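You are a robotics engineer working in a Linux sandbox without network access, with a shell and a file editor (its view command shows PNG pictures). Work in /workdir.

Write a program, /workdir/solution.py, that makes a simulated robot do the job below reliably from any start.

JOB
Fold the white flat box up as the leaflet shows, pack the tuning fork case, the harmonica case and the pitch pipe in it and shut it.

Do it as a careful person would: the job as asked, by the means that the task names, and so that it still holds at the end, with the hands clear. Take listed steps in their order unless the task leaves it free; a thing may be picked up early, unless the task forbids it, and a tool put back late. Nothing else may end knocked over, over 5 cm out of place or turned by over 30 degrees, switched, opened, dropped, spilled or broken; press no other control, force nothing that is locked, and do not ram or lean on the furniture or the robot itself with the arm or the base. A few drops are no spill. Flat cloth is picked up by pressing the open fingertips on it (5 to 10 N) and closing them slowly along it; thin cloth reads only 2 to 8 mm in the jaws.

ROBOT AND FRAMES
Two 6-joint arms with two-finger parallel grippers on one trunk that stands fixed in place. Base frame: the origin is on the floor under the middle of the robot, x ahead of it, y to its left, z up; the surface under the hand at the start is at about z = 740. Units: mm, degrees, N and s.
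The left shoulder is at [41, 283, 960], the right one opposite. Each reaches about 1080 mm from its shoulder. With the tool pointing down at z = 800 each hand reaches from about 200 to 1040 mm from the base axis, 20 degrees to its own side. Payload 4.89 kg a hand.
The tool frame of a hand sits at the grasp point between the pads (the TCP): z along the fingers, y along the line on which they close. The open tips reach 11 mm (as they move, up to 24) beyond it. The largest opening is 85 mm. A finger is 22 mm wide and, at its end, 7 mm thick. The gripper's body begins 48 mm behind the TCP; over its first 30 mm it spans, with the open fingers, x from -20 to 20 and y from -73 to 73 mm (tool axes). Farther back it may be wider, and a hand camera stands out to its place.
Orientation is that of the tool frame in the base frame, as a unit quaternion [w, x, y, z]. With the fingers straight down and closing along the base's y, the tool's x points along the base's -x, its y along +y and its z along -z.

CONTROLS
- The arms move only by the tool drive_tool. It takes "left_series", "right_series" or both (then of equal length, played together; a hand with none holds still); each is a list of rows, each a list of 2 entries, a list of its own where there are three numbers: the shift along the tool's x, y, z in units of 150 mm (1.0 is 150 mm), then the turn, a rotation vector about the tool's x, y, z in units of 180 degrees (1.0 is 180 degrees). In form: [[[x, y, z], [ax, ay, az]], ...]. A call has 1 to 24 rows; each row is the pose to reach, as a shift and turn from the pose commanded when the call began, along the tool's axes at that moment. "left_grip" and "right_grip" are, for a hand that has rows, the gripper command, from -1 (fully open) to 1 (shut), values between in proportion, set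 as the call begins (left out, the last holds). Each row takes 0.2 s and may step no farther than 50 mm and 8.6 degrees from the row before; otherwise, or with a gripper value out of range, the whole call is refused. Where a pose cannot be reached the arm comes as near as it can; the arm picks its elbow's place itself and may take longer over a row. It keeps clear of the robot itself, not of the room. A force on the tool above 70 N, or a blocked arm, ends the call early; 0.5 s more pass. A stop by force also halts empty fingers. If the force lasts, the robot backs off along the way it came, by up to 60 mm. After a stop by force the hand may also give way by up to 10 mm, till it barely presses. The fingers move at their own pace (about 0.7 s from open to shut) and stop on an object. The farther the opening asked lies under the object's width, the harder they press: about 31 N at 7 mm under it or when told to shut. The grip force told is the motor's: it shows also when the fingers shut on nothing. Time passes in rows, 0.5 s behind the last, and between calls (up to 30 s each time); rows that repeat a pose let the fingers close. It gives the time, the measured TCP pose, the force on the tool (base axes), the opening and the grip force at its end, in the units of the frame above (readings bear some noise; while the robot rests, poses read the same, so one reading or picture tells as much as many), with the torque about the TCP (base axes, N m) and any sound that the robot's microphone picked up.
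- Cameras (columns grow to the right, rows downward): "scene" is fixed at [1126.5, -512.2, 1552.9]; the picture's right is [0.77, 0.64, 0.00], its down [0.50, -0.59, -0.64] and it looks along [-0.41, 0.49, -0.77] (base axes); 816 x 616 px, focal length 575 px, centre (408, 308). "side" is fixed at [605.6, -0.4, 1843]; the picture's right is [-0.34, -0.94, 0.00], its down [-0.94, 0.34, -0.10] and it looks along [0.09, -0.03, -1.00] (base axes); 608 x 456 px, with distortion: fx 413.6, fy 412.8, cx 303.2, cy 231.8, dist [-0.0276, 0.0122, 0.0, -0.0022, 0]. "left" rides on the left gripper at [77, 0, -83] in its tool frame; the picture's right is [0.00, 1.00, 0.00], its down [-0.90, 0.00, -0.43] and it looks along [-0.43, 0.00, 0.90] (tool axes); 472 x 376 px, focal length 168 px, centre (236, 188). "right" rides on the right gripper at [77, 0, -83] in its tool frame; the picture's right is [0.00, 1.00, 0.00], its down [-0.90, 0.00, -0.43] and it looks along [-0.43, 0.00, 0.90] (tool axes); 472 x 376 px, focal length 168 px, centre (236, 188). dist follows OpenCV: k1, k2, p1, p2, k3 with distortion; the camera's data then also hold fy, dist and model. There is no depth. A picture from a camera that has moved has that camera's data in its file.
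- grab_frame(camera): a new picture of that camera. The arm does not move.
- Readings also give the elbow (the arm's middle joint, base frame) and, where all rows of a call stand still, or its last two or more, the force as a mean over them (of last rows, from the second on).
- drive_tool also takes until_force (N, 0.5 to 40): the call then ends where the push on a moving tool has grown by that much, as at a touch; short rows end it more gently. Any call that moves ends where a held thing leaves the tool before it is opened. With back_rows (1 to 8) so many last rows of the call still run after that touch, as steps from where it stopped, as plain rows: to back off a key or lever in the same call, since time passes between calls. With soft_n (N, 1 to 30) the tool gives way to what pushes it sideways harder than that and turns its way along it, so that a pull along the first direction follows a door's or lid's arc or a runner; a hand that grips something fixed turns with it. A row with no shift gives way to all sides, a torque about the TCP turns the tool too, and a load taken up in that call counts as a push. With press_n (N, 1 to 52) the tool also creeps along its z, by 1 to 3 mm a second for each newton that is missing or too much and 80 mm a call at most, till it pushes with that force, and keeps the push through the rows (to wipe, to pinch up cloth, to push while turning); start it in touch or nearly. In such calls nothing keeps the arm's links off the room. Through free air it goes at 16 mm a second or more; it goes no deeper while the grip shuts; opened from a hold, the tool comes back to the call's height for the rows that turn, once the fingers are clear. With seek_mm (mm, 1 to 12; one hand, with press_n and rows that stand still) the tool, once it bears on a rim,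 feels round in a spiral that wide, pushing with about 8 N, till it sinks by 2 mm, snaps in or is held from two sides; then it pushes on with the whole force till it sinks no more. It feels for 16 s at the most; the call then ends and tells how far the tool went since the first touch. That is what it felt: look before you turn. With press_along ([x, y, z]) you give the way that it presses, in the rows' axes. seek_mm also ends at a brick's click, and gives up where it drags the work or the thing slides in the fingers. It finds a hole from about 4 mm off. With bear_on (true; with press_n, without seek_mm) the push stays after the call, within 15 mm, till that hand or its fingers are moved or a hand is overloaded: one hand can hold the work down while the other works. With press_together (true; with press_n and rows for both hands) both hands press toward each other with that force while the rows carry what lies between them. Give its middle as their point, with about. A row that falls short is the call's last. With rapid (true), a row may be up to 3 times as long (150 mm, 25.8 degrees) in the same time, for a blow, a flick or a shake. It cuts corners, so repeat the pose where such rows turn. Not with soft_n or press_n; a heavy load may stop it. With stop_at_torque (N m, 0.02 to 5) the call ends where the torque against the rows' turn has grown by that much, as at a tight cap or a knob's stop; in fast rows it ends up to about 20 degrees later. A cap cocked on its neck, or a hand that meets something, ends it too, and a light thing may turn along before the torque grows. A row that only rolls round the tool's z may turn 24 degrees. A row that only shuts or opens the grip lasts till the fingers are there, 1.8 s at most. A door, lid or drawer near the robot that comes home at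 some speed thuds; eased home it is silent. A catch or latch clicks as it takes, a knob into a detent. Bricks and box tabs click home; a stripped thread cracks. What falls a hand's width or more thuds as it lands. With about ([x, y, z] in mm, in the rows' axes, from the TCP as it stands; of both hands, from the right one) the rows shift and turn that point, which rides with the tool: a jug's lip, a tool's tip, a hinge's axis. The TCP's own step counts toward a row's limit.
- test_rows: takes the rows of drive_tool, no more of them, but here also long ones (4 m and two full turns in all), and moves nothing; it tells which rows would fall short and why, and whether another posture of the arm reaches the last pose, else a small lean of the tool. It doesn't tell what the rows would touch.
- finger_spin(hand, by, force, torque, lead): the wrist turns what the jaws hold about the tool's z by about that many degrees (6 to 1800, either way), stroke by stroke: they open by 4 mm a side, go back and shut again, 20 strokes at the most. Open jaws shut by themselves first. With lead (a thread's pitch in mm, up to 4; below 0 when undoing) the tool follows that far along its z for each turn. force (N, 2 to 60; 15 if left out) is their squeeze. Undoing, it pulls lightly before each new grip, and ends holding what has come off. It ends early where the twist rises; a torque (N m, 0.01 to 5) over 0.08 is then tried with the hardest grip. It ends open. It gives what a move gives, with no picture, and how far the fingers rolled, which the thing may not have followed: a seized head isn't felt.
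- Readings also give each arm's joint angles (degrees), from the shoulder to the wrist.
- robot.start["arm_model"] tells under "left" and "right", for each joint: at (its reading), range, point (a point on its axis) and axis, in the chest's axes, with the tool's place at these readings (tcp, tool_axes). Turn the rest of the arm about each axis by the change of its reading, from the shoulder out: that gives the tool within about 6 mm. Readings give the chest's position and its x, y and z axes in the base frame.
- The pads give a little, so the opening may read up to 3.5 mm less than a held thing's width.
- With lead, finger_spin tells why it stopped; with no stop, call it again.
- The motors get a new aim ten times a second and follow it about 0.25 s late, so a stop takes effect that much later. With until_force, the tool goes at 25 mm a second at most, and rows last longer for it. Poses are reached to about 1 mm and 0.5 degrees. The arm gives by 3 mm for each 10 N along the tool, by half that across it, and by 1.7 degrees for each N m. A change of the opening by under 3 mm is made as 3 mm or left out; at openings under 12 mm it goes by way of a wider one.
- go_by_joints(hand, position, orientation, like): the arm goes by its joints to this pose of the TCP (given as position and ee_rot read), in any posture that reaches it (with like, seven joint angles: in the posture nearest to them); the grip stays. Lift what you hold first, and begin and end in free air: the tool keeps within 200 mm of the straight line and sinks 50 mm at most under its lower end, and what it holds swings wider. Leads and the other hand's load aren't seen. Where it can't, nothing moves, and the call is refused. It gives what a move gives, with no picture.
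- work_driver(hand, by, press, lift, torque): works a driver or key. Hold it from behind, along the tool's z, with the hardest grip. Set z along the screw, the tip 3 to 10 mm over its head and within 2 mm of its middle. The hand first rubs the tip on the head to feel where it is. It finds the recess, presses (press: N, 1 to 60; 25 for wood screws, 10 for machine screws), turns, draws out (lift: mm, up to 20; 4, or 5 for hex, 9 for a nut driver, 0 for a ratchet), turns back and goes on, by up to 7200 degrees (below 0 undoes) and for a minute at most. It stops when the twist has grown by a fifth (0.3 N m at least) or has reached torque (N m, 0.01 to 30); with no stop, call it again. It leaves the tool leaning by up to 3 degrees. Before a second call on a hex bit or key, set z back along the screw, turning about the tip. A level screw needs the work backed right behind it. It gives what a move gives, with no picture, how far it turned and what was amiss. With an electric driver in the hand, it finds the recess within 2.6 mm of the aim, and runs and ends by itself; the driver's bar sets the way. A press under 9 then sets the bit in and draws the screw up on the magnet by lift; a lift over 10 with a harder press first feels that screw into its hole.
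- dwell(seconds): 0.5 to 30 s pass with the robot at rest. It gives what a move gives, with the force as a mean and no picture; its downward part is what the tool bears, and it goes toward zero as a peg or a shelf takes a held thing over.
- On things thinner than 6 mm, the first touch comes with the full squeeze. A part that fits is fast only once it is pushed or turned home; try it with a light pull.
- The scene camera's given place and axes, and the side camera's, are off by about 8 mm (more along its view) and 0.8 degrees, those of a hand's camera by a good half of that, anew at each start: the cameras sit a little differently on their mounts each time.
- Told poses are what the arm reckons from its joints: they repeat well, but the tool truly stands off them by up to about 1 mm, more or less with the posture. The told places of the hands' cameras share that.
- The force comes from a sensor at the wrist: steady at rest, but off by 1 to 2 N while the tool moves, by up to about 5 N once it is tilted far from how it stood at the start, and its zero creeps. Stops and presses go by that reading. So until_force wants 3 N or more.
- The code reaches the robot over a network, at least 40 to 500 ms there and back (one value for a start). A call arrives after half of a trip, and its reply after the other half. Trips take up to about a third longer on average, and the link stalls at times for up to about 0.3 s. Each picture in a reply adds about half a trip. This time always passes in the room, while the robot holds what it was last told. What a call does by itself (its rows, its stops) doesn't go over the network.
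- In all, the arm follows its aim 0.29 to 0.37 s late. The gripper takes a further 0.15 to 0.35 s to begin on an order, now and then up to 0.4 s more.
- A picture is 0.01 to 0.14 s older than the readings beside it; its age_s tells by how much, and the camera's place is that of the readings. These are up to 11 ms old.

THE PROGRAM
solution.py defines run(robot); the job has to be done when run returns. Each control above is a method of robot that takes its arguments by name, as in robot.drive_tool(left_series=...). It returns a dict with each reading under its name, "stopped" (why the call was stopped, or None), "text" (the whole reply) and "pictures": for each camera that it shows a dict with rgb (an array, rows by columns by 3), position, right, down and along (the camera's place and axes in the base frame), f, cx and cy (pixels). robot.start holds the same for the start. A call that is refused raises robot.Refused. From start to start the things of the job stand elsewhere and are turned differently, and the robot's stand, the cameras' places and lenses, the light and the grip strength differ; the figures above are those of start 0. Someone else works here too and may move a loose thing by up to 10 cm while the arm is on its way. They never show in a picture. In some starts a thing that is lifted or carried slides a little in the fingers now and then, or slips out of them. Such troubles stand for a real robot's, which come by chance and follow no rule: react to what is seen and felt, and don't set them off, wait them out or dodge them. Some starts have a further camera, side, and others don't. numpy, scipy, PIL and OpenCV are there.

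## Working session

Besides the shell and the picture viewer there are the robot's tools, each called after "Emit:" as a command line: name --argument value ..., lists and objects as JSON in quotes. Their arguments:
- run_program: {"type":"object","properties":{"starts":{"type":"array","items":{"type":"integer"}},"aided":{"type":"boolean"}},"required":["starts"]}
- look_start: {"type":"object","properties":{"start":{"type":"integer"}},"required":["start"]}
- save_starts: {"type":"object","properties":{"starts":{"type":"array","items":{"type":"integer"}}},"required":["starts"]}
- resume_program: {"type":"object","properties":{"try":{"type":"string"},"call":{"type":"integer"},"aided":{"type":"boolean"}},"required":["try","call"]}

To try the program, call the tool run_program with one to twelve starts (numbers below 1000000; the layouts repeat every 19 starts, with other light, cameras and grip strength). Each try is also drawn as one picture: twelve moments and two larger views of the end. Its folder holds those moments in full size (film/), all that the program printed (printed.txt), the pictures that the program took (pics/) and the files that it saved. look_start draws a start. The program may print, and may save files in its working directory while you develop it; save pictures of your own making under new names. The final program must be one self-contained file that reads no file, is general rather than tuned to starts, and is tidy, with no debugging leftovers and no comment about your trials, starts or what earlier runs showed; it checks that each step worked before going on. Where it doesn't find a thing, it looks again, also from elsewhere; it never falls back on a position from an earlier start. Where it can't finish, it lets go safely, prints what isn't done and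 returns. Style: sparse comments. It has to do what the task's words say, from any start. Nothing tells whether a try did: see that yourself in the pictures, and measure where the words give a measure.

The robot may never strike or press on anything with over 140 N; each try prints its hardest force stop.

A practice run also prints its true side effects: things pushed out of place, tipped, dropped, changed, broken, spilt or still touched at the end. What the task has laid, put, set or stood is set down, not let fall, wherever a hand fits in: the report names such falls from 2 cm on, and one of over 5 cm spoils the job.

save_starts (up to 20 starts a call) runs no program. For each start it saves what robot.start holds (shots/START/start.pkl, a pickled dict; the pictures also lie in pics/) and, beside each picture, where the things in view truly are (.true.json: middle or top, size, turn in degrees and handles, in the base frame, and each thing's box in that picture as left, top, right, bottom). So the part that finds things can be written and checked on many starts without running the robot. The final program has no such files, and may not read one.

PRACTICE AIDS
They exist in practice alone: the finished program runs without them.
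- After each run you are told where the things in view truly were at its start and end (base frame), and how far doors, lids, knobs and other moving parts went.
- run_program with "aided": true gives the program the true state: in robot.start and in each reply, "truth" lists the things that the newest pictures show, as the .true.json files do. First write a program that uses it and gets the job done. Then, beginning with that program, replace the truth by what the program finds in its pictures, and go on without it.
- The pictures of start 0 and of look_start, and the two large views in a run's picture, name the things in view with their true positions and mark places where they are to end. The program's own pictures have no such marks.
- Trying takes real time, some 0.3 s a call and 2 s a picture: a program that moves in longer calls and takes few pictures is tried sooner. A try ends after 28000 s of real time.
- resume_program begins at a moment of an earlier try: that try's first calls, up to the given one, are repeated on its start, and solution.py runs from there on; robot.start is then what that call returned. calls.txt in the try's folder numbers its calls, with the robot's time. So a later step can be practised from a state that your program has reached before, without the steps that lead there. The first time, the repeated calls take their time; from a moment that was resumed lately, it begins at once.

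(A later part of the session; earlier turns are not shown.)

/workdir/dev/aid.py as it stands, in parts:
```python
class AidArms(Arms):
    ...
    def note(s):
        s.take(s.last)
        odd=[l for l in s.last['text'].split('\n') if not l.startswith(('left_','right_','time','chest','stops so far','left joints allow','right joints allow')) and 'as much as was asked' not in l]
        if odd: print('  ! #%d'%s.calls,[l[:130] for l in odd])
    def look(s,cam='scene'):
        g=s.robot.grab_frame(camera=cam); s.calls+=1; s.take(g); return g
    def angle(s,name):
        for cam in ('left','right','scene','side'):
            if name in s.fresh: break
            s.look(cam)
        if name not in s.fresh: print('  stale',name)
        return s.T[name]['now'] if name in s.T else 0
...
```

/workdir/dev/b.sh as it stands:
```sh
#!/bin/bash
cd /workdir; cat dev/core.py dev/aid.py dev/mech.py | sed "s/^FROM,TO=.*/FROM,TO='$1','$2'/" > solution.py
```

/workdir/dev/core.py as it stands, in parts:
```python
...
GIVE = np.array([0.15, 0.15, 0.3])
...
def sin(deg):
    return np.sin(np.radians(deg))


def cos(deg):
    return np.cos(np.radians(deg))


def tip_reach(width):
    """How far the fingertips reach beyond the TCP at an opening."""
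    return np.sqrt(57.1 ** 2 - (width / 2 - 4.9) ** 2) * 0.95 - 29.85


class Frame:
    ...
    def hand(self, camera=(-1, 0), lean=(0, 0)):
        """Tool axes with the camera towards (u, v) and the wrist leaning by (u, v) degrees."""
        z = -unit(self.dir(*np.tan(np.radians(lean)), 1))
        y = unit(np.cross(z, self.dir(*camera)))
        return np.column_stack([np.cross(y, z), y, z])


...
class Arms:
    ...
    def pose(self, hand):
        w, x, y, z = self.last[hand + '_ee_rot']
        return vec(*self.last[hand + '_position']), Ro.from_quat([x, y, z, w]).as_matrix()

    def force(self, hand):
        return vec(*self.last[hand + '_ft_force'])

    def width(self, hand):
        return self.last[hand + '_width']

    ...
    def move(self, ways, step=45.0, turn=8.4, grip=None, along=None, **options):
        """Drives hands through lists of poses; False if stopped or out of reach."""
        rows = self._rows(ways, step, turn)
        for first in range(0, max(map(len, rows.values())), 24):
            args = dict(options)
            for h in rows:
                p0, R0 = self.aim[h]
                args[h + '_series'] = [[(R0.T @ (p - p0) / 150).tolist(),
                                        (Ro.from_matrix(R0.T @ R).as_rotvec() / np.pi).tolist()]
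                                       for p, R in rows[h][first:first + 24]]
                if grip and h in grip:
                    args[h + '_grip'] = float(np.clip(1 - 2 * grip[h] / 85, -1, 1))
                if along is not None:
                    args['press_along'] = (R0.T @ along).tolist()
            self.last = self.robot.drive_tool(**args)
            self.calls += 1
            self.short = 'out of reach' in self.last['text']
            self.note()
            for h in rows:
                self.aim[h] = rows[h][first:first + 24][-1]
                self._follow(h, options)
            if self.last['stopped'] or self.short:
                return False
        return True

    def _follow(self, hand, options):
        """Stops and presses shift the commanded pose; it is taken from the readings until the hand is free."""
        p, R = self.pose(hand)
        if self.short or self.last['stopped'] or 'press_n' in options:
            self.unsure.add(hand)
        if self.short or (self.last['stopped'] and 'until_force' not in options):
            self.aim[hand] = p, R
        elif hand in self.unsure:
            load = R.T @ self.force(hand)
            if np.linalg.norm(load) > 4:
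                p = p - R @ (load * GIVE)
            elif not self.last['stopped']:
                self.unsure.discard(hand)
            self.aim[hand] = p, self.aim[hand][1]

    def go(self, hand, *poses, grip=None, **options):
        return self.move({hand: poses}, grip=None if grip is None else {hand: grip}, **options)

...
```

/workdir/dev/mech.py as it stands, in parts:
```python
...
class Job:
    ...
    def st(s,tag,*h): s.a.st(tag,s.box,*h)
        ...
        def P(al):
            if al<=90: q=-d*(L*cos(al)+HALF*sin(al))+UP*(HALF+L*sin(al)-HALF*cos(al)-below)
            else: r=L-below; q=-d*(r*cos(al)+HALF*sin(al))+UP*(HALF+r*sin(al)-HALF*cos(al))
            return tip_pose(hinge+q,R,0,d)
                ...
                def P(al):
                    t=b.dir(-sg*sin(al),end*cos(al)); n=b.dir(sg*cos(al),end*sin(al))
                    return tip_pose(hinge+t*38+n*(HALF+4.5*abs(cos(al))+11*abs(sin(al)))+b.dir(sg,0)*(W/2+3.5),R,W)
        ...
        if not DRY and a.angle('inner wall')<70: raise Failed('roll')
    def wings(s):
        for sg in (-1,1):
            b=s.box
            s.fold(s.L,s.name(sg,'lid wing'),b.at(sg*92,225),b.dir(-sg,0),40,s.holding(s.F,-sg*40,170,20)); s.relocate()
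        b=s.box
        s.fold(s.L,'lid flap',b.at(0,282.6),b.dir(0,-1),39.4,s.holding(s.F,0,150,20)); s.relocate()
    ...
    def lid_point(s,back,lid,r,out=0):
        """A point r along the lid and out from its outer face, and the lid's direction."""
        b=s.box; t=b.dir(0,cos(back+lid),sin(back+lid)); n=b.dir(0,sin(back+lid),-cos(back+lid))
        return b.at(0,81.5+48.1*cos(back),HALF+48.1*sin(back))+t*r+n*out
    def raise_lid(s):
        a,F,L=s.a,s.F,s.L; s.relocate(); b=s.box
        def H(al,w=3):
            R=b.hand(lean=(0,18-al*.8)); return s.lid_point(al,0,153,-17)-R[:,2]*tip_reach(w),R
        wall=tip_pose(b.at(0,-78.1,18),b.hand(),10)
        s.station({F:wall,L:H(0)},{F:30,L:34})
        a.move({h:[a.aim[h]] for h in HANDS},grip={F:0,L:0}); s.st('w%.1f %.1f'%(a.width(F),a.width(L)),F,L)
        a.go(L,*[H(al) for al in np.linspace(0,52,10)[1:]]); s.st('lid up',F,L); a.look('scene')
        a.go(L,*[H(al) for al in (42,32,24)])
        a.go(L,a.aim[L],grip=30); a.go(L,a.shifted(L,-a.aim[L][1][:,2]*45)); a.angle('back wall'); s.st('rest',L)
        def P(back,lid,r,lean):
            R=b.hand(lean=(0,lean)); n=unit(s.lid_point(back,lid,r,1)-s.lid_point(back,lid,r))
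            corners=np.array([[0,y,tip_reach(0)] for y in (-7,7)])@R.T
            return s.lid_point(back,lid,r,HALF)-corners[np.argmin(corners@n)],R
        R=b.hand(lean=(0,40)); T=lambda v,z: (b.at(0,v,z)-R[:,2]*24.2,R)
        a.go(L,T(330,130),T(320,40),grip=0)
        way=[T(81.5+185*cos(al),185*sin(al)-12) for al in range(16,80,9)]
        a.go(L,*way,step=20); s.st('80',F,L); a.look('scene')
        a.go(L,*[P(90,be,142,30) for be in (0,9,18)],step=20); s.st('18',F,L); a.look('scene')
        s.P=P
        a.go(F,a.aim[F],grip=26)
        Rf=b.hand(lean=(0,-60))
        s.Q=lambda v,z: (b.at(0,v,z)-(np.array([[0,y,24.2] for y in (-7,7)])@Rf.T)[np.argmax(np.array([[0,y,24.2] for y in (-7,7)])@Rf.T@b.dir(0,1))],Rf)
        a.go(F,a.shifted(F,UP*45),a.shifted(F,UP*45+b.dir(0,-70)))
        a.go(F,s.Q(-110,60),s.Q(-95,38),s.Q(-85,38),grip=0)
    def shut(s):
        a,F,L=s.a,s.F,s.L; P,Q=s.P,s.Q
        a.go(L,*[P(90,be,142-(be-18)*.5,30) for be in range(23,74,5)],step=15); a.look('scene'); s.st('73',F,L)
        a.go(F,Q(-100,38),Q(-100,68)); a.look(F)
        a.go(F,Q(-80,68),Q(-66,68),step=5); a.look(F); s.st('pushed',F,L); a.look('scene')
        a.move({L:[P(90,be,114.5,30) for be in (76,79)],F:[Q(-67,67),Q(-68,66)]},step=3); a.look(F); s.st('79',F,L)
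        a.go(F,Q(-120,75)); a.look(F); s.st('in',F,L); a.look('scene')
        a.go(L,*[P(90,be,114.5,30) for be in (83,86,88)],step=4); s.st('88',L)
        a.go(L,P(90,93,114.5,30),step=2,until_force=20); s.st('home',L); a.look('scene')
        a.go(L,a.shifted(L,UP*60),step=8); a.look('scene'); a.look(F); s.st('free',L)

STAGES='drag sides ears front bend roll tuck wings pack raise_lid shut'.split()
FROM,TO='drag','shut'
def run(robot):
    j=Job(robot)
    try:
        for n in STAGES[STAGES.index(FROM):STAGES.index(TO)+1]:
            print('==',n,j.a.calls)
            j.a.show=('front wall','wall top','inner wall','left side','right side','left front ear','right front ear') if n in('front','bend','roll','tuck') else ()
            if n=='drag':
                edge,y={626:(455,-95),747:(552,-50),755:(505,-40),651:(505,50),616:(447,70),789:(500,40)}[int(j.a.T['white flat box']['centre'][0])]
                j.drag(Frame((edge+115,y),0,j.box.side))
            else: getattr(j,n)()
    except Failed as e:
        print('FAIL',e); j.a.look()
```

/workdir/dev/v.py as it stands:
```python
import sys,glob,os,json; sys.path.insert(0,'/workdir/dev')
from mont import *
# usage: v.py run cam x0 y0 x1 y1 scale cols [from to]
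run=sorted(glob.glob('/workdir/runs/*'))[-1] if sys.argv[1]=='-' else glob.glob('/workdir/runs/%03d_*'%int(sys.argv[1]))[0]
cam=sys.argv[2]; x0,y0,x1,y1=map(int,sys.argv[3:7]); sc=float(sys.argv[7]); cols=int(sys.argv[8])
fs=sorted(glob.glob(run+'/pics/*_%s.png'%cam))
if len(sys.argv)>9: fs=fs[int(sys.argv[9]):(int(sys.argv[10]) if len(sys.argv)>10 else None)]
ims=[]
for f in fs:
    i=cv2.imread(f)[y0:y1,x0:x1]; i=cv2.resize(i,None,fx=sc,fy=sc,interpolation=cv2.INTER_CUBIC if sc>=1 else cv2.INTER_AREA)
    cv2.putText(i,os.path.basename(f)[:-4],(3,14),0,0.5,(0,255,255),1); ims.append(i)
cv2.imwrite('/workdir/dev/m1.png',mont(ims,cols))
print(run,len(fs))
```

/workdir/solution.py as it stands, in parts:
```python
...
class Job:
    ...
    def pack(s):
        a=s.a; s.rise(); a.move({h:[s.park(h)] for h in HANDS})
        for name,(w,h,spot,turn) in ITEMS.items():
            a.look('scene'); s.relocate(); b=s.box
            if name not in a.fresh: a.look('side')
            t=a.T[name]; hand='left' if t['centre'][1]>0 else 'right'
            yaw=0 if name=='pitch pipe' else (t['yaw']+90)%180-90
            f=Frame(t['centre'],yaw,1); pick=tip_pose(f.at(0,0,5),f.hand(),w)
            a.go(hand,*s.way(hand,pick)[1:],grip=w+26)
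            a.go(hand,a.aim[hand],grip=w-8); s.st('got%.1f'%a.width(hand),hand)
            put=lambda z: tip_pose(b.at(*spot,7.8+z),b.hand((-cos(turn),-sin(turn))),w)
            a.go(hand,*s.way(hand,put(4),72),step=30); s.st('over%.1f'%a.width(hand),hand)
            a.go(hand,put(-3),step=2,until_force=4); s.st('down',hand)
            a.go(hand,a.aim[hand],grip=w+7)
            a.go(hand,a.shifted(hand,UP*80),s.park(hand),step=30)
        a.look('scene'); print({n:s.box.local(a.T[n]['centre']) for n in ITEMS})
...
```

```bash
cd /workdir; python3 - <<'E'
s=open('dev/mech.py').read()
s=s.replace("""    def wings(s):
""","""    def seat(s):
        a,F,C=s.a,s.F,s.C
        a.go(F,C(-84,75),C(-84,56)); a.go(F,C(-84,42),step=2,until_force=18); s.st('seat',F)
        a.go(F,C(-84,85)); a.angle('inner wall'); a.angle('wall top'); s.st('free',F)
    def wings(s):
""").replace("roll tuck wings","roll tuck seat wings").replace("'roll','tuck')","'roll','tuck','seat')").replace("if n in('front','bend','roll','tuck','seat') else ()","if n in('front','bend','roll','tuck','seat') else ('lid','back wall','lid flap','left lid wing','right lid wing','left back ear','right back ear') if n in ('wings','pack','raise_lid','shut') else ()")
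open('dev/mech.py','w').write(s)
E
dev/b.sh seat pack; python3 dev/mock.py 2; tail -3 runs/018_start2/calls.txt; python3 dev/v.py 18 right 0 0 472 376 1.3 2 -2
```

```text
start 2
 time 111 calls 52
73 163.4 s grab_frame
74 165.1 s drive_tool
75 165.4 s grab_frame
/workdir/runs/018_start2 2
```

View /workdir/dev/m1.png

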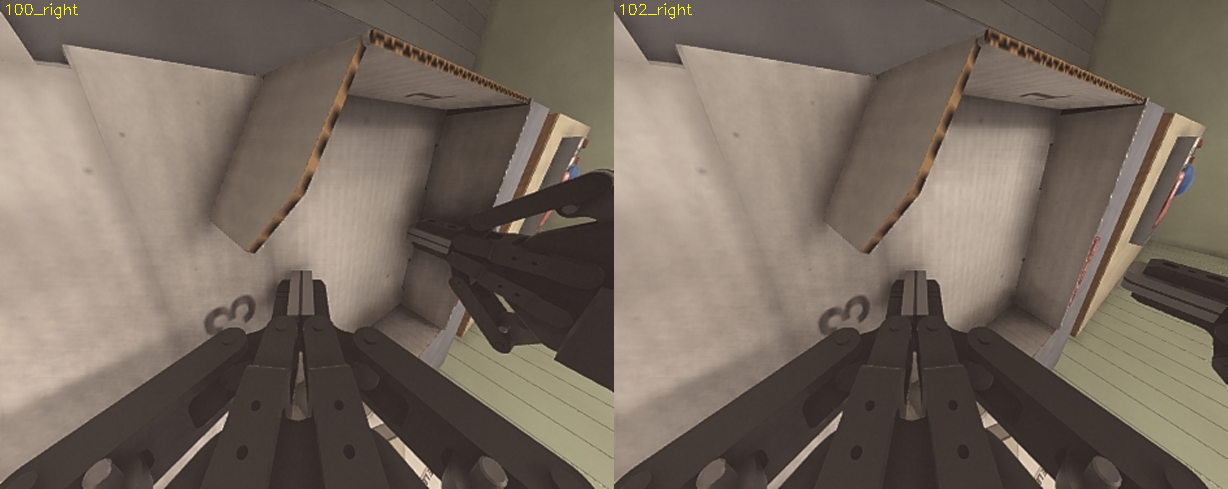

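Emit:
resume_program --try "018_start2" --call 75 --aided true

```text
start 2: the program ran to its end; ended at 292 s after 52 calls; force stops 0; side effects: none; picture: runs/019_start2/film.png
truly, at the start (base frame, mm): white flat box middle [616.0, 74.0, 741.0], turned 179.0 degrees; tuning fork case middle [705.0, 345.0, 750.0], turned 167.0 degrees; white flat box inside top [616.0, 72.0, 743.0], turned 179.0 degrees; harmonica case middle [853.0, -453.0, 752.0], turned 176.0 degrees; pitch pipe middle [597.0, -407.0, 749.0], turned 2.0 degrees; white flat box lid flap middle [611.0, -229.0, 741.0], turned to 0.0 degrees (shut 90.0, open 0.0); white flat box lid middle [613.0, -133.0, 741.0], turned to 0.0 degrees (shut 90.0, open 0.0); white flat box left lid wing middle [723.0, -138.0, 741.0], turned to 0.0 degrees (shut 90.0, open 0.0); white flat box inner wall middle [618.0, 234.0, 741.0], turned to 0.0 degrees (shut 90.0, open 0.0); white flat box wall top middle [618.0, 207.0, 741.0], turned to -0.0 degrees (shut 90.0, open 0.0); white flat box right lid wing middle [502.0, -134.0, 741.0], turned to 0.0 degrees (shut 90.0, open 0.0); white flat box front wall middle [618.0, 179.0, 741.0], turned to -0.0 degrees (shut 90.0, open 0.0); white flat box left front ear middle [738.0, 179.0, 741.0], turned to -0.0 degrees (shut 90.0, open 0.0); white flat box back wall middle [614.0, -32.0, 741.0], turned to -0.0 degrees (shut 90.0, open 0.0); white flat box left back ear middle [735.0, -34.0, 741.0], turned to 0.0 degrees (shut 90.0, open 0.0); white flat box right front ear middle [497.0, 183.0, 741.0], turned to -0.0 degrees (shut 90.0, open 0.0)
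truly, at the end (base frame, mm): white flat box middle [575.0, 73.0, 741.0], turned 180.0 degrees; tuning fork case middle [561.0, 21.0, 753.0], turned 180.0 degrees; white flat box inside top [575.0, 72.0, 743.0], turned 180.0 degrees; harmonica case middle [900.0, -484.0, 752.0], turned 135.0 degrees; pitch pipe middle [598.0, -408.0, 749.0], turned 2.0 degrees; white flat box lid flap middle [574.0, -209.0, 761.0], turned to 90.4 degrees (shut 90.0, open 0.0); white flat box wall top middle [575.0, 152.0, 790.0], turned to 87.5 degrees (shut 90.0, open 0.0); white flat box front wall middle [575.0, 155.0, 766.0], turned to 89.4 degrees (shut 90.0, open 0.0); white flat box inner wall middle [575.0, 148.0, 766.0], turned to 91.7 degrees (shut 90.0, open 0.0); white flat box left lid wing middle [667.0, -136.0, 760.0], turned to 90.1 degrees (shut 90.0, open 0.0); white flat box lid middle [575.0, -133.0, 741.0], turned to -0.0 degrees (shut 90.0, open 0.0); white flat box right lid wing middle [483.0, -136.0, 760.0], turned to 90.5 degrees (shut 90.0, open 0.0); white flat box left side middle [672.0, 73.0, 766.0], turned to 90.0 degrees (shut 90.0, open 0.0); white flat box right side middle [479.0, 74.0, 766.0], turned to 90.0 degrees (shut 90.0, open 0.0); white flat box left back ear middle [648.0, -19.0, 765.0], turned to 58.5 degrees (shut 90.0, open 0.0); white flat box back wall middle [575.0, -33.0, 741.0], turned to 0.0 degrees (shut 90.0, open 0.0)
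truly, parts that move: white flat box lid flap turns from 90 (shut) to 0 (open) degrees: 0 at the start, 0 to 172 on the way, 90.4 at the end; white flat box lid turns from 90 (shut) to 0 (open) degrees: 0 at the start, -0.3 to 0.1 on the way, -0 at the end; white flat box left lid wing turns from 90 (shut) to 0 (open) degrees: 0 at the start, 0 to 172 on the way, 90.1 at the end; white flat box inner wall turns from 90 (shut) to 0 (open) degrees: 0 at the start, 0 to 108.3 on the way, 91.7 at the end; white flat box wall top turns from 90 (shut) to 0 (open) degrees: -0 at the start, -0 to 98.4 on the way, 87.5 at the end; white flat box right lid wing turns from 90 (shut) to 0 (open) degrees: 0 at the start, 0 to 172 on the way, 90.5 at the end; white flat box front wall turns from 90 (shut) to 0 (open) degrees: -0 at the start, -0 to 90.5 on the way, 89.4 at the end; white flat box left front ear turns from 90 (shut) to 0 (open) degrees: -0 at the start, -0 to 90.8 on the way, 89.6 at the end
0.] 0.0
free      #3 t171 l[ -0.9 -73.4 109.2] F[-0.6  0.1  0.1] | fw=89 iw=92 ls=90 rfe=90 rs=90 wt=87 d[0. 0.] 0.0
== wings 3
edge1.0   #8 t183 r[-142.   226.8   24.6] F[-15.7   1.8   3. ] | lbe=58 rbe=59 d[1.1 3.2] -0.2
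lifted    #9 t186 r[-132.4  226.3   50. ] F[-12.3   3.1   2.6] | lbe=58 rbe=59 rlw=38 d[1.7 3.2] -0.1
top       #10 t189 r[-68.2 224.3  31.6] F[-1.1  0.4  7.9] | lbe=58 rbe=59 rlw=172 d[2.1 3.2] -0.2
rest      #11 t192 r[-120.9  225.2   52. ] F[-0.2  0.2  0.4] | lbe=58 rbe=59 rlw=91 d[2.1 3.2] -0.2
edge2.7   #16 t202 r[140.3 227.3  24.2] F[18.4 -0.6  5.4] | lbe=58 rbe=59 rlw=90 d[-2. -1.] 0.0
lifted    #17 t205 r[128.4 228.1  53.3] F[10.1  2.8  3.8] | lbe=58 llw=46 rbe=59 rlw=90 d[-1.2 -0.6] -0.4
top       #18 t208 r[ 68.7 223.6  31.3] F[2.  0.4 8.2] | lbe=58 llw=172 rbe=59 rlw=90 d[-1.2 -0.6] -0.4
rest      #19 t210 r[117.5 224.7  49.9] F[-0.8  0.5  0. ] | lbe=58 llw=90 rbe=59 rlw=90 d[-1.2 -0.6] -0.4
edge1.0   #24 t222 r[ -0.7 332.   24.6] F[-1.4 18.7  2.2] | lbe=58 llw=90 rbe=59 rlw=90 d[-0.2  0. ] 0.2
lifted    #25 t225 r[ -0.5 323.4  50.1] F[-2.8 12.8  3.8] | lbe=58 llw=90 lf=40 rbe=59 rlw=90 d[-0.2  0. ] 0.2
top       #26 t228 r[  0.3 261.7  31.4] F[-3.9  5.9 14.2] | lbe=58 llw=90 lf=172 rbe=59 rlw=90 d[-0.2  0. ] 0.2
rest      #27 t230 r[ -1.2 309.9  52. ] F[-0.7  0.3  0. ] | lbe=58 llw=90 lf=91 rbe=59 rlw=90 d[-0.2  0. ] 0.2
== pack 27
got30.1   #32 t241 l[ 128.4 -273.4   28.7] F[-0.4 -0.1  0. ] | lbe=58 llw=90 lf=90 rbe~59 rlw=90 d[0. 0.] 0.0
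over30.1  #33 t246 l[-15.9  51.9  36.2] F[-0.2  0.1 -0.7] | lbe=58 llw~90 lf~90 rbe=59 rlw=90 d[ 0. -0.] 0.0
down      #34 t248 l[-15.6  52.4  31.8] F[-0.1  0.6 -0.3] | lbe=58 llw~90 lf~90 rbe=59 rlw=90 d[ 0. -0.] 0.0
got25.9   #39 t258 r[276.7 526.4  29.1] F[-0.8  0.7  0.2] | lbe=58 llw=90 lf=90 rbe=59 rlw~90 d[0. 0.] 0.0
over25.9  #41 t266 r[-30.6 -25.1  27.3] F[-1.9  0.6  3.6] | lbe=58 llw~90 lf~90 rbe=59 rlw=90 d[ 0. -0.] 0.0
down      #42 t267 r[-30.4 -25.7  27.6] F[-0.4  2.   2. ] | lbe=58 llw~90 lf~90 rbe=59 rlw=90 d[ 0. -0.] 0.0
got47.4   #47 t278 r[ 21.6 479.9  40. ] F[-0.8 -0.6  6.9] | lbe~58 llw=90 lf=90 rbe~59 rlw=90 d[ 0. -0.] -0.0
over46.4  #48 t283 r[53.4  2.2 31.7] F[0.1 0.1 0.6] | lbe=58 llw=90 lf~90 rbe=59 rlw~90 d[ 0. -0.] 0.2
down      #49 t285 r[53.8  2.1 25.7] F[-0.1  0.2  0.9] | lbe=58 llw=90 lf~90 rbe=59 rlw~90 d[ 0. -0.] 0.2
{'tuning fork case': array([-13.8,  52.4,  13. ]), 'harmonica case': array([326.5, 556.5,  12. ]), 'pitch pipe': array([ 24.3, 481.3,   9. ])}
```

```bash
cd /workdir; grep -n -E "!|seat" runs/019_start2/printed.txt | cut -c1-220; sed -n '108,127p' runs/019_start2/calls.txt | tr '\n' ';'
```

```text
1:== seat 0
2:  ! #2 ['heard: click, click']
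3:seat      #2 t170 l[  0.9 -72.4  75. ] F[-0.2 -0.2  2.3] | fw=89 iw=92 ls=90 rfe=90 rs=90 wt=87 d[0. 0.] 0.0
108 245.8 s drive_tool;109 247.7 s drive_tool;110 249.2 s drive_tool;111 253.1 s drive_tool;112 253.4 s grab_frame;113 256.3 s drive_tool;114 258.4 s drive_tool;115 264.1 s drive_tool;116 265.9 s drive_tool;117 267.4 s drive_tool;118 268.9 s drive_tool;119 273.6 s drive_tool;120 273.9 s grab_frame;121 276.2 s drive_tool;122 277.9 s drive_tool;123 283.2 s drive_tool;124 285.2 s drive_tool;125 286.8 s drive_tool;126 291.1 s drive_tool;127 291.4 s grab_frame;
```

View /workdir/runs/019_start2/film.png

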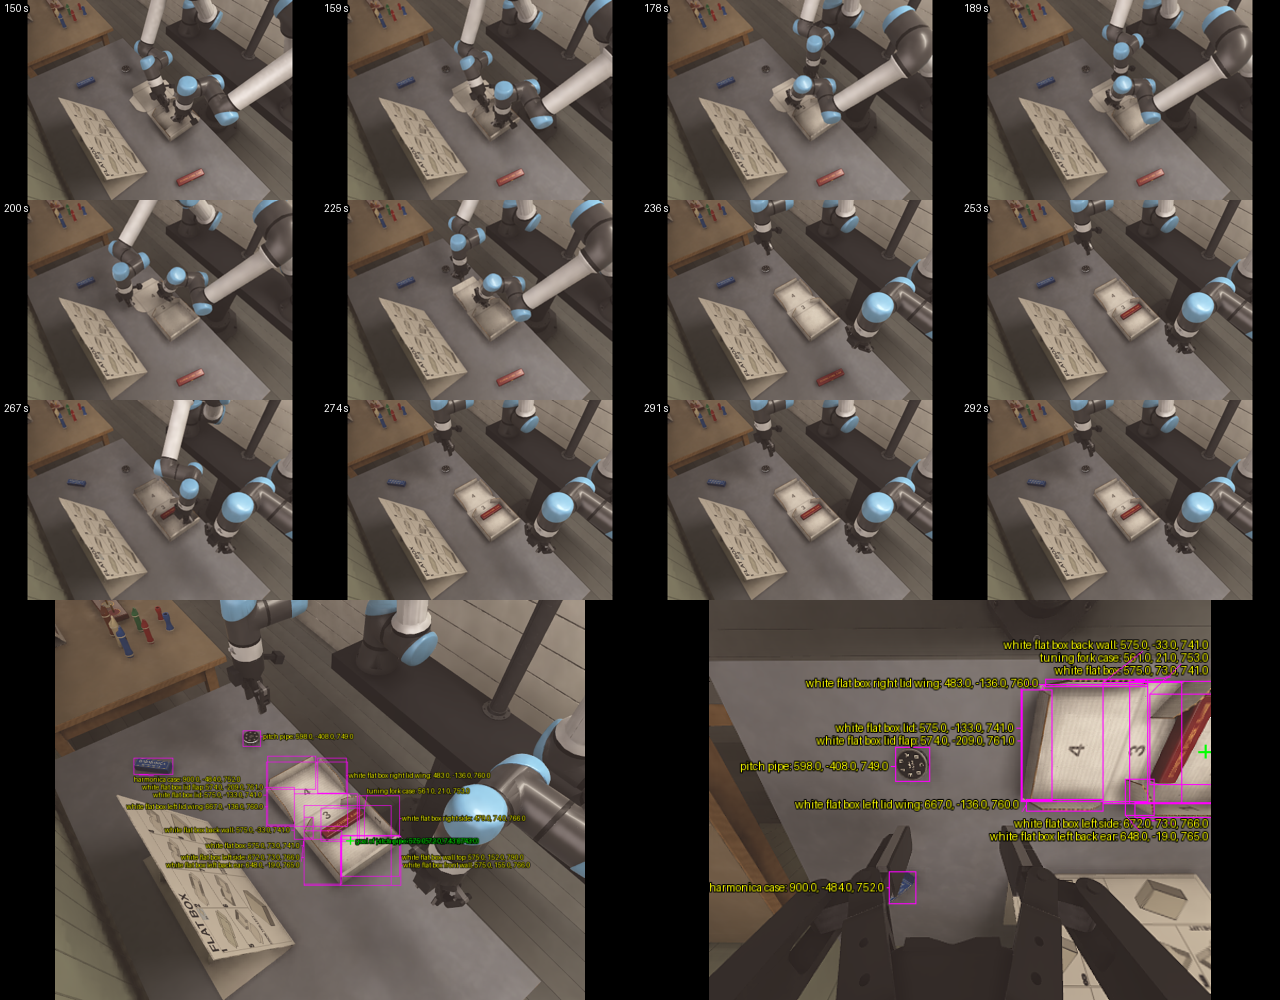

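```bash
cd /workdir; python3 - <<'E'
s=open('dev/aid.py').read()
s=s.replace("        if odd: print(","        if DEBUG: print('   #%d'%s.calls,[(h[0],s.aim[h][0].round(1).tolist(),s.pose(h)[0].tolist(),s.force(h).tolist(),s.width(h)) for h in DEBUG],s.unsure,s.last['stopped'])\n        if odd: print(")
s="DEBUG=()\n"+s
open('dev/aid.py','w').write(s)
s=open('dev/core.py').read()
s=s.replace("            self.note()\n            for h in rows:\n                self.aim[h] = rows[h][first:first + 24][-1]\n                self._follow(h, options)\n","            for h in rows:\n                self.aim[h] = rows[h][first:first + 24][-1]\n            self.note()\n            for h in rows:\n                self._follow(h, options)\n")
open('dev/core.py','w').write(s)
E
dev/b.sh pack pack; sed -i "s/^DEBUG=()/DEBUG=('right',)/; s/in ITEMS.items():/in list(ITEMS.items())[1:]:/" solution.py
```

```text
(no output)
```

Emit:
resume_program --try "019_start2" --call 112 --aided true

```text
start 2: the program ran to its end; ended at 295 s after 18 calls; force stops 0; side effects: none; picture: runs/020_start2/film.png
truly, at the start (base frame, mm): white flat box middle [616.0, 74.0, 741.0], turned 179.0 degrees; tuning fork case middle [705.0, 345.0, 750.0], turned 167.0 degrees; white flat box inside top [616.0, 72.0, 743.0], turned 179.0 degrees; harmonica case middle [853.0, -453.0, 752.0], turned 176.0 degrees; pitch pipe middle [597.0, -407.0, 749.0], turned 2.0 degrees; white flat box lid flap middle [611.0, -229.0, 741.0], turned to 0.0 degrees (shut 90.0, open 0.0); white flat box lid middle [613.0, -133.0, 741.0], turned to 0.0 degrees (shut 90.0, open 0.0); white flat box left lid wing middle [723.0, -138.0, 741.0], turned to 0.0 degrees (shut 90.0, open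 0.0); white flat box inner wall middle [618.0, 234.0, 741.0], turned to 0.0 degrees (shut 90.0, open 0.0); white flat box wall top middle [618.0, 207.0, 741.0], turned to -0.0 degrees (shut 90.0, open 0.0); white flat box right lid wing middle [502.0, -134.0, 741.0], turned to 0.0 degrees (shut 90.0, open 0.0); white flat box front wall middle [618.0, 179.0, 741.0], turned to -0.0 degrees (shut 90.0, open 0.0); white flat box left front ear middle [738.0, 179.0, 741.0], turned to -0.0 degrees (shut 90.0, open 0.0); white flat box back wall middle [614.0, -32.0, 741.0], turned to -0.0 degrees (shut 90.0, open 0.0); white flat box left back ear middle [735.0, -34.0, 741.0], turned to 0.0 degrees (shut 90.0, open 0.0); white flat box right front ear middle [497.0, 183.0, 741.0], turned to -0.0 degrees (shut 90.0, open 0.0)
truly, at the end (base frame, mm): white flat box middle [575.0, 71.0, 741.0], turned 180.0 degrees; tuning fork case middle [561.0, 19.0, 753.0], turned 180.0 degrees; white flat box inside top [575.0, 69.0, 743.0], turned 180.0 degrees; harmonica case middle [901.0, -481.0, 752.0], turned 135.0 degrees; pitch pipe middle [629.0, 70.0, 752.0], turned 31.0 degrees; white flat box lid flap middle [575.0, -211.0, 761.0], turned to 90.5 degrees (shut 90.0, open 0.0); white flat box wall top middle [575.0, 150.0, 790.0], turned to 87.4 degrees (shut 90.0, open 0.0); white flat box front wall middle [575.0, 153.0, 766.0], turned to 89.4 degrees (shut 90.0, open 0.0); white flat box inner wall middle [575.0, 146.0, 766.0], turned to 91.7 degrees (shut 90.0, open 0.0); white flat box left lid wing middle [667.0, -138.0, 760.0], turned to 90.1 degrees (shut 90.0, open 0.0); white flat box lid middle [575.0, -135.0, 742.0], turned to -0.0 degrees (shut 90.0, open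 0.0); white flat box right lid wing middle [483.0, -138.0, 760.0], turned to 90.5 degrees (shut 90.0, open 0.0); white flat box left side middle [671.0, 71.0, 766.0], turned to 90.0 degrees (shut 90.0, open 0.0); white flat box right side middle [478.0, 71.0, 766.0], turned to 90.0 degrees (shut 90.0, open 0.0); white flat box left back ear middle [648.0, -21.0, 765.0], turned to 58.5 degrees (shut 90.0, open 0.0); white flat box back wall middle [575.0, -35.0, 741.0], turned to 0.0 degrees (shut 90.0, open 0.0)
truly, parts that move: white flat box lid flap turns from 90 (shut) to 0 (open) degrees: 0 at the start, 0 to 172 on the way, 90.5 at the end; white flat box lid turns from 90 (shut) to 0 (open) degrees: 0 at the start, -0.3 to 0.1 on the way, -0 at the end; white flat box left lid wing turns from 90 (shut) to 0 (open) degrees: 0 at the start, 0 to 172 on the way, 90.1 at the end; white flat box inner wall turns from 90 (shut) to 0 (open) degrees: 0 at the start, 0 to 101.4 on the way, 91.7 at the end; white flat box wall top turns from 90 (shut) to 0 (open) degrees: -0 at the start, -0 to 87.4 on the way, 87.4 at the end; white flat box right lid wing turns from 90 (shut) to 0 (open) degrees: 0 at the start, 0 to 172 on the way, 90.5 at the end; white flat box front wall turns from 90 (shut) to 0 (open) degrees: -0 at the start, -0 to 89.6 on the way, 89.4 at the end; white flat box left front ear turns from 90 (shut) to 0 (open) degrees: -0 at the start, -0 to -0 on the way, -0 at the end
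== pack 0
   #1 [('r', [601.6, -326.6, 961.1], [601.6, -326.6, 961.1], [-0.6, -0.3, -0.4], 0.0)] {'left', 'right'} None
   #2 [('r', [600.0, -330.0, 960.0], [600.1, -329.9, 959.8], [-0.2, -0.3, 0.2], 0.0)] set() None
   #4 [('r', [853.0, -453.0, 768.2], [852.7, -452.8, 768.1], [-0.1, -1.6, -0.4], 60.2)] set() None
   #5 [('r', [853.0, -453.0, 768.2], [852.7, -452.7, 768.0], [-0.7, -0.4, 0.1], 25.6)] set() None
got25.6   #5 t261 r[277.7 524.1  28. ] F[-0.7  0.4  0.1] | lbe=58 llw=90 lf=90 rbe=59 rlw~90 d[0. 0.] 0.0
   #6 [('r', [558.0, 72.3, 836.0], [557.4, 72.8, 835.9], [0.1, -0.7, 0.1], 25.6)] set() None
   #7 [('r', [544.0, 97.4, 775.0], [542.9, 97.2, 775.4], [-0.9, -0.7, 0.0], 25.6)] set() None
over25.6  #7 t269 r[-32.1 -25.8  35.4] F[-0.9  0.7  0. ] | lbe=58 llw~90 lf~90 rbe=59 rlw=90 d[ 0. -0.] 0.0
   #8 [('r', [544.0, 97.4, 768.0], [543.0, 97.2, 768.4], [-0.1, -0.3, 0.2], 25.6)] set() None
down      #8 t270 r[-32.  -25.8  28.4] F[-0.1  0.3  0.2] | lbe=58 llw~90 lf~90 rbe=59 rlw=90 d[ 0. -0.] 0.0
   #9 [('r', [544.0, 97.4, 768.0], [543.0, 97.2, 768.6], [0.0, -0.3, -0.1], 40.6)] set() None
   #10 [('r', [600.0, -330.0, 960.0], [600.1, -330.3, 959.9], [-0.5, 0.1, -0.2], 40.6)] set() None
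   #12 [('r', [597.0, -407.0, 765.2], [596.4, -407.3, 765.3], [-0.4, -1.1, -0.2], 80.6)] set() None
   #13 [('r', [597.0, -407.0, 765.2], [596.6, -406.8, 765.3], [-0.4, -0.7, 0.2], 54.1)] set() None
got54.1   #13 t281 r[ 21.6 478.2  25.3] F[-0.4  0.7  0.2] | lbe~58 llw=90 lf=90 rbe~59 rlw=90 d[-0. -0.] 0.0
   #14 [('r', [629.0, 69.4, 772.0], [628.1, 69.4, 772.3], [-0.5, -0.2, -0.8], 53.8)] set() None
over53.8  #14 t287 r[53.1  2.  32.3] F[-0.5  0.2 -0.8] | lbe=58 llw=90 lf~90 rbe=59 rlw~90 d[ 0. -0.] 0.0
   #15 [('r', [629.0, 69.4, 765.0], [628.3, 69.7, 768.7], [-0.2, -0.3, 0.5], 53.8)] set() stopped in row 4 (right hand): the force on the tool changed by as much as was asked; the commanded pose now lies on the row's line, as far along as the tool got
down      #15 t288 r[53.3  1.7 28.7] F[-0.2  0.3  0.5] | lbe=58 llw=90 lf~90 rbe=59 rlw~90 d[ 0. -0.] 0.0
   #16 [('r', [628.3, 69.7, 768.7], [628.2, 69.7, 768.7], [-0.3, -0.3, 0.2], 60.8)] {'right'} None
   #17 [('r', [600.0, -330.0, 960.0], [600.2, -330.2, 960.1], [-0.3, -0.1, 0.0], 60.8)] set() None
{'tuning fork case': array([-14. ,  52.4,  13. ]), 'harmonica case': array([326. , 552.4,  12. ]), 'pitch pipe': array([54. ,  1.4, 12. ])}
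```

```bash
cd /workdir; python3 - <<'E'
s=open('dev/core.py').read()
i=s.index("    def _follow("); j=s.index("    def go(")
s=s[:i]+'''    def _follow(self, hand, options):
        """Stops and presses shift the commanded pose, so it is taken from the readings where they show it."""
        p, R = self.pose(hand)
        load = R.T @ self.force(hand)
        halted = self.short or self.last['stopped']
        if halted or 'press_n' in options:
            self.unsure.add(hand)
        if halted and 'until_force' not in options:
            self.aim[hand] = p, R
        elif np.linalg.norm(load) < 2:
            self.aim[hand] = p, R
            self.unsure.discard(hand)
        elif hand in self.unsure:
            self.aim[hand] = p - R @ (load * GIVE), self.aim[hand][1]

'''+s[j:]
open('dev/core.py','w').write(s)
E
dev/b.sh raise_lid shut; python3 dev/mock.py 2; tail -2 runs/020_start2/calls.txt
```

```text
start 2
 time 40 calls 34
129 294.4 s drive_tool
130 294.7 s grab_frame
```

Emit:
resume_program --try "020_start2" --call 130 --aided true

```text
start 2: the program ran to its end; ended at 349 s after 38 calls; force stops 0; side effects: none; picture: runs/021_start2/film.png
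truly, at the start (base frame, mm): white flat box middle [616.0, 74.0, 741.0], turned 179.0 degrees; tuning fork case middle [705.0, 345.0, 750.0], turned 167.0 degrees; white flat box inside top [616.0, 72.0, 743.0], turned 179.0 degrees; harmonica case middle [853.0, -453.0, 752.0], turned 176.0 degrees; pitch pipe middle [597.0, -407.0, 749.0], turned 2.0 degrees; white flat box lid flap middle [611.0, -229.0, 741.0], turned to 0.0 degrees (shut 90.0, open 0.0); white flat box lid middle [613.0, -133.0, 741.0], turned to 0.0 degrees (shut 90.0, open 0.0); white flat box left lid wing middle [723.0, -138.0, 741.0], turned to 0.0 degrees (shut 90.0, open 0.0); white flat box inner wall middle [618.0, 234.0, 741.0], turned to 0.0 degrees (shut 90.0, open 0.0); white flat box wall top middle [618.0, 207.0, 741.0], turned to -0.0 degrees (shut 90.0, open 0.0); white flat box right lid wing middle [502.0, -134.0, 741.0], turned to 0.0 degrees (shut 90.0, open 0.0); white flat box front wall middle [618.0, 179.0, 741.0], turned to -0.0 degrees (shut 90.0, open 0.0); white flat box left front ear middle [738.0, 179.0, 741.0], turned to -0.0 degrees (shut 90.0, open 0.0); white flat box back wall middle [614.0, -32.0, 741.0], turned to -0.0 degrees (shut 90.0, open 0.0); white flat box left back ear middle [735.0, -34.0, 741.0], turned to 0.0 degrees (shut 90.0, open 0.0); white flat box right front ear middle [497.0, 183.0, 741.0], turned to -0.0 degrees (shut 90.0, open 0.0)
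truly, at the end (base frame, mm): white flat box middle [575.0, 71.0, 741.0], turned -180.0 degrees; tuning fork case middle [561.0, 19.0, 753.0], turned -180.0 degrees; white flat box inside top [575.0, 70.0, 743.0], turned -180.0 degrees; harmonica case middle [901.0, -481.0, 752.0], turned 135.0 degrees; pitch pipe middle [629.0, 70.0, 752.0], turned 27.0 degrees; white flat box wall top middle [575.0, 150.0, 790.0], turned to 87.2 degrees (shut 90.0, open 0.0); white flat box front wall middle [575.0, 153.0, 766.0], turned to 89.4 degrees (shut 90.0, open 0.0); white flat box inner wall middle [575.0, 146.0, 766.0], turned to 91.9 degrees (shut 90.0, open 0.0); white flat box right front ear middle [507.0, 150.0, 766.0], turned to 89.6 degrees (shut 90.0, open 0.0); white flat box left side middle [672.0, 72.0, 766.0], turned to 89.1 degrees (shut 90.0, open 0.0); white flat box right side middle [478.0, 71.0, 766.0], turned to 89.1 degrees (shut 90.0, open 0.0); white flat box left back ear middle [649.0, -21.0, 766.0], turned to 58.7 degrees (shut 90.0, open 0.0); white flat box right back ear middle [501.0, -21.0, 766.0], turned to 59.3 degrees (shut 90.0, open 0.0); white flat box back wall middle [575.0, -34.0, 741.0], turned to -0.0 degrees (shut 90.0, open 0.0); white flat box lid middle [575.0, -126.0, 777.0], turned to 27.8 degrees (shut 90.0, open 0.0); white flat box left lid wing middle [667.0, -120.0, 795.0], turned to 90.1 degrees (shut 90.0, open 0.0)
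truly, parts that move: white flat box lid flap turns from 90 (shut) to 0 (open) degrees: 0 at the start, 0 to 90.5 on the way, 89.1 at the end; white flat box lid turns from 90 (shut) to 0 (open) degrees: 0 at the start, 0 to 54.3 on the way, 27.8 at the end; white flat box left lid wing turns from 90 (shut) to 0 (open) degrees: 0 at the start, 0 to 90.1 on the way, 90.1 at the end; white flat box inner wall turns from 90 (shut) to 0 (open) degrees: 0 at the start, 0 to 93 on the way, 91.9 at the end; white flat box wall top turns from 90 (shut) to 0 (open) degrees: -0 at the start, -0 to 87.7 on the way, 87.2 at the end; white flat box right lid wing turns from 90 (shut) to 0 (open) degrees: 0 at the start, 0 to 90.5 on the way, 90.5 at the end; white flat box front wall turns from 90 (shut) to 0 (open) degrees: -0 at the start, -0 to 90.5 on the way, 89.4 at the end; white flat box left front ear turns from 90 (shut) to 0 (open) degrees: -0 at the start, -0 to 89.6 on the way, 89.6 at the end
== raise_lid 0
w9.6 2.9  #3 t300 l[ -0.1 -79.9  42.3] F[-0.3 -3.8 -0.4] r[  0.6 292.4  40.9] F[0.  4.5 0.2] | lbe=58 llw=90 lf=73 rbe=59 rlw=90 d[ 0.  -1.8] 0.0
lid up    #4 t303 l[  0.  -78.8  42.9] F[-0.9  0.   0.8] r[  0.3 182.2 191.9] F[ 0.   0.4 -3.2] | lbe=59 llw=90 lid=54 lf=50 rbe=59 rlw=90 d[0.  0.4] 0.0
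  stale back wall
rest      #12 t308 r[  0.  257.5 167.7] F[-0.4  0.8 -0.2] | lbe~59 llw=90 lid=21 lf=71 rbe~59 rlw=90 d[ 0.  -0.3] 0.0
80        #14 t317 l[ -0.2 -78.4  42.3] F[-0.5 -0.2  0. ] r[  0.3 132.6 187.8] F[0.3 1.2 0.3] | lbe~59 llw=90 lid=28 lf=89 rbe~59 rlw=90 d[0. 0.] 0.0
18        #16 t320 l[ -0.2 -78.4  42.3] F[-0.3  0.3 -0.6] r[  0.2  57.2 202.6] F[0.  0.9 0.4] | lbe=59 llw~90 lid=28 lf~89 rbe=59 rlw~90 d[0. 0.] 0.0
== shut 20
73        #22 t330 l[   0.2 -109.3   44.3] F[0.9 0.3 0.9] r[  0.  -21.2 108.9] F[0.3 0.  1.1] | lbe=59 llw~90 lid=28 lf~89 rbe=59 rlw~90 d[0. 0.] 0.0
pushed    #26 t335 l[ -0.1 -90.1  74.1] F[0.8 0.5 1. ] r[ -0.2 -21.1 108.9] F[-0.2  0.3  0.8] | lbe=59 llw=90 lid=28 lf~89 rbe=59 rlw~90 d[0. 0.] 0.0
79        #29 t338 l[ -0.3 -91.9  72.2] F[1.  0.5 1.6] r[  0.1 -25.   96.4] F[-0.1  0.4  0.7] | lbe=59 llw=90 lid=28 lf~89 rbe=59 rlw~90 d[0. 0.] 0.0
in        #31 t339 l[  -0.6 -145.4   81. ] F[1.2 0.1 0.8] r[  0.  -24.9  96.7] F[-0.1  0.3  0.7] | lbe=59 llw=90 lid=28 lf~89 rbe=59 rlw~90 d[0. 0.] 0.0
88        #33 t342 r[ -0.4 -26.1  80. ] F[-0.3  0.7  0.5] | lbe=59 llw=90 lid=28 lf~89 rbe=59 rlw~90 d[0. 0.] 0.0
home      #34 t344 r[  0.3 -26.9  70. ] F[0.3 0.5 0.1] | lbe=59 llw=90 lid=28 lf~89 rbe=59 rlw~90 d[0. 0.] 0.0
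free      #38 t347 r[  0.1 -27.  129.3] F[ 0.4  0.7 -0.3] | lbe=59 llw=90 lid=28 lf~89 rbe=59 rlw~90 d[0. 0.] 0.0
```

```bash
cd /workdir; python3 - <<'E'
s=open('dev/mech.py').read()
s=s.replace("""            R=b.hand(lean=(0,18-al*.8)); return s.lid_point(al,0,153,-17)-R[:,2]*tip_reach(w),R
""","""            R=b.hand(lean=(0,10-al*.5)); return s.lid_point(al,0,153+min(2.5,al/4))-R[:,2]*(tip_reach(w)+14),R
""")
s=s.replace("np.linspace(0,52,10)[1:]]); s.st('lid up',F,L); a.look('scene')","np.linspace(0,62,12)[1:]]); a.look('scene'); s.st('lid up',F,L)")
s=s.replace("for al in (42,32,24)])","for al in (52,42,32)])")
s=s.replace("a.go(L,T(330,130),T(320,40),grip=0)","a.go(L,T(320,170),T(310,55),grip=0)").replace("R=b.hand(lean=(0,40)); T=","R=b.hand(lean=(0,48)); T=")
s=s.replace("way=[T(81.5+185*cos(al),185*sin(al)-12) for al in range(16,80,9)]","way=[T(81.5+180*cos(al),180*sin(al)) for al in range(18,86,8)]")
s=s.replace("a.go(L,*way,step=20); s.st('80',F,L); a.look('scene')","a.go(L,*way,step=20); a.look('scene'); s.st('80',F,L)")
s=s.replace("P(90,be,142,30) for be in (0,9,18)],step=20); s.st('18',F,L); a.look('scene')","P(90,be,132,30) for be in (0,9,18)],step=20); a.look('scene'); s.st('18',F,L)").replace("P(90,be,142-(be-18)*.5,30)","P(90,be,132-(be-18)*.32,30)")
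open('dev/mech.py','w').write(s)
E
dev/b.sh raise_lid shut; python3 dev/mock.py 2
```

```text
start 2
 time 41 calls 34
```

Emit:
resume_program --try "020_start2" --call 130 --aided true

```text
start 2: the program ran to its end; ended at 350 s after 38 calls; force stops 0; side effects: none; picture: runs/022_start2/film.png
truly, at the start (base frame, mm): white flat box middle [616.0, 74.0, 741.0], turned 179.0 degrees; tuning fork case middle [705.0, 345.0, 750.0], turned 167.0 degrees; white flat box inside top [616.0, 72.0, 743.0], turned 179.0 degrees; harmonica case middle [853.0, -453.0, 752.0], turned 176.0 degrees; pitch pipe middle [597.0, -407.0, 749.0], turned 2.0 degrees; white flat box lid flap middle [611.0, -229.0, 741.0], turned to 0.0 degrees (shut 90.0, open 0.0); white flat box lid middle [613.0, -133.0, 741.0], turned to 0.0 degrees (shut 90.0, open 0.0); white flat box left lid wing middle [723.0, -138.0, 741.0], turned to 0.0 degrees (shut 90.0, open 0.0); white flat box inner wall middle [618.0, 234.0, 741.0], turned to 0.0 degrees (shut 90.0, open 0.0); white flat box wall top middle [618.0, 207.0, 741.0], turned to -0.0 degrees (shut 90.0, open 0.0); white flat box right lid wing middle [502.0, -134.0, 741.0], turned to 0.0 degrees (shut 90.0, open 0.0); white flat box front wall middle [618.0, 179.0, 741.0], turned to -0.0 degrees (shut 90.0, open 0.0); white flat box left front ear middle [738.0, 179.0, 741.0], turned to -0.0 degrees (shut 90.0, open 0.0); white flat box back wall middle [614.0, -32.0, 741.0], turned to -0.0 degrees (shut 90.0, open 0.0); white flat box left back ear middle [735.0, -34.0, 741.0], turned to 0.0 degrees (shut 90.0, open 0.0); white flat box right front ear middle [497.0, 183.0, 741.0], turned to -0.0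 degrees (shut 90.0, open 0.0)
truly, at the end (base frame, mm): white flat box middle [575.0, 72.0, 741.0], turned -180.0 degrees; tuning fork case middle [561.0, 19.0, 753.0], turned -180.0 degrees; white flat box inside top [575.0, 70.0, 743.0], turned -180.0 degrees; harmonica case middle [901.0, -481.0, 752.0], turned 135.0 degrees; pitch pipe middle [629.0, 71.0, 752.0], turned 27.0 degrees; white flat box wall top middle [575.0, 150.0, 790.0], turned to 86.9 degrees (shut 90.0, open 0.0); white flat box front wall middle [575.0, 154.0, 766.0], turned to 89.4 degrees (shut 90.0, open 0.0); white flat box inner wall middle [575.0, 146.0, 766.0], turned to 92.2 degrees (shut 90.0, open 0.0); white flat box right front ear middle [507.0, 150.0, 766.0], turned to 89.6 degrees (shut 90.0, open 0.0); white flat box left side middle [672.0, 72.0, 766.0], turned to 89.6 degrees (shut 90.0, open 0.0); white flat box right side middle [478.0, 72.0, 766.0], turned to 89.7 degrees (shut 90.0, open 0.0); white flat box left back ear middle [649.0, -20.0, 766.0], turned to 58.5 degrees (shut 90.0, open 0.0); white flat box right back ear middle [502.0, -20.0, 766.0], turned to 59.1 degrees (shut 90.0, open 0.0); white flat box back wall middle [575.0, -34.0, 741.0], turned to -0.0 degrees (shut 90.0, open 0.0); white flat box lid middle [575.0, -128.0, 772.0], turned to 23.2 degrees (shut 90.0, open 0.0); white flat box left lid wing middle [667.0, -124.0, 790.0], turned to 90.1 degrees (shut 90.0, open 0.0)
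truly, parts that move: white flat box lid flap turns from 90 (shut) to 0 (open) degrees: 0 at the start, 0 to 90.5 on the way, 88 at the end; white flat box lid turns from 90 (shut) to 0 (open) degrees: 0 at the start, 0 to 59.7 on the way, 23.2 at the end; white flat box left lid wing turns from 90 (shut) to 0 (open) degrees: 0 at the start, 0 to 90.1 on the way, 90.1 at the end; white flat box inner wall turns from 90 (shut) to 0 (open) degrees: 0 at the start, 0 to 93 on the way, 92.2 at the end; white flat box wall top turns from 90 (shut) to 0 (open) degrees: -0 at the start, -0 to 87.7 on the way, 86.9 at the end; white flat box right lid wing turns from 90 (shut) to 0 (open) degrees: 0 at the start, 0 to 90.5 on the way, 90.5 at the end; white flat box front wall turns from 90 (shut) to 0 (open) degrees: -0 at the start, -0 to 90.5 on the way, 89.4 at the end; white flat box left front ear turns from 90 (shut) to 0 (open) degrees: -0 at the start, -0 to -0 on the way, -0 at the end
== raise_lid 0
w9.6 2.9  #3 t301 l[ -0.3 -77.6  42.2] F[-0.4  1.3  0.3] r[  0.6 289.6  38.9] F[ 0.2 -1.9  0.4] | lbe=58 llw=90 lf=80 rbe=59 rlw=90 d[0.  0.7] 0.0
lid up    #5 t304 l[ -0.2 -78.4  43.2] F[-1.1  0.1  1.5] r[  0.1 164.3 215.7] F[ 0.   0.7 -4.8] | lbe=58 llw=90 lid=60 lf=39 rbe=59 rlw=90 d[0.  3.4] 0.0
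  stale back wall
rest      #12 t309 r[  0.3 246.2 191.9] F[-0.7 -0.2 -0.3] | lbe~58 llw=90 lid=23 lf=68 rbe=59 rlw=90 d[ 0.  -0.3] 0.0
80        #15 t319 l[ -0.3 -78.6  42.2] F[-0.5  0.3 -0.2] r[  0.6 123.7 193.5] F[ 0.3  0.8 -0.1] | lbe=58 llw=90 lid=23 lf=88 rbe~59 rlw=90 d[ 0.  -0.3] 0.0
18        #17 t322 l[ -0.3 -78.6  42.2] F[-0.8  1.  -0.1] r[ -0.2  60.2 192.2] F[0.  1.  0.1] | lbe=58 llw=90 lid=23 lf~88 rbe=59 rlw~90 d[ 0.  -0.3] 0.0
== shut 20
73        #22 t331 l[   0.3 -109.5   43.4] F[0.8 0.1 1.5] r[ -0.1 -21.4 110. ] F[0.  0.3 0.7] | lbe=58 llw=90 lid=23 lf~88 rbe=59 rlw~90 d[ 0.  -0.3] 0.0
pushed    #26 t336 l[  0.4 -89.8  74.1] F[1.1 0.3 1.4] r[  0.  -21.5 109.5] F[0.1 0.9 0.3] | lbe=58 llw=90 lid=23 lf~88 rbe=59 rlw=90 d[ 0.  -0.3] 0.0
79        #29 t339 l[  0.3 -92.8  72.2] F[1.2 0.5 1.8] r[ -0.2 -24.8  96.9] F[0.6 0.4 0.7] | lbe=58 llw=90 lid=23 lf~88 rbe=59 rlw=90 d[ 0.  -0.3] 0.0
in        #31 t341 l[  -0.4 -144.7   80.7] F[0.9 0.9 1.3] r[ -0.2 -24.8  97.2] F[0.6 0.7 1.1] | lbe=58 llw=90 lid=23 lf~88 rbe=59 rlw=90 d[ 0.  -0.3] 0.0
88        #33 t344 r[  0.5 -27.   78.9] F[-0.1  0.3  0.7] | lbe=58 llw=90 lid=23 lf~88 rbe=59 rlw=90 d[ 0.  -0.3] 0.0
home      #34 t346 r[ -0.3 -27.3  70.4] F[0.1 0.6 0.8] | lbe=58 llw=90 lid=23 lf~88 rbe=59 rlw=90 d[ 0.  -0.3] 0.0
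free      #38 t349 r[  0.2 -26.8 129.7] F[-0.2  0.4  0.3] | lbe=58 llw=90 lid=23 lf~88 rbe=59 rlw=90 d[ 0.  -0.3] 0.0
```

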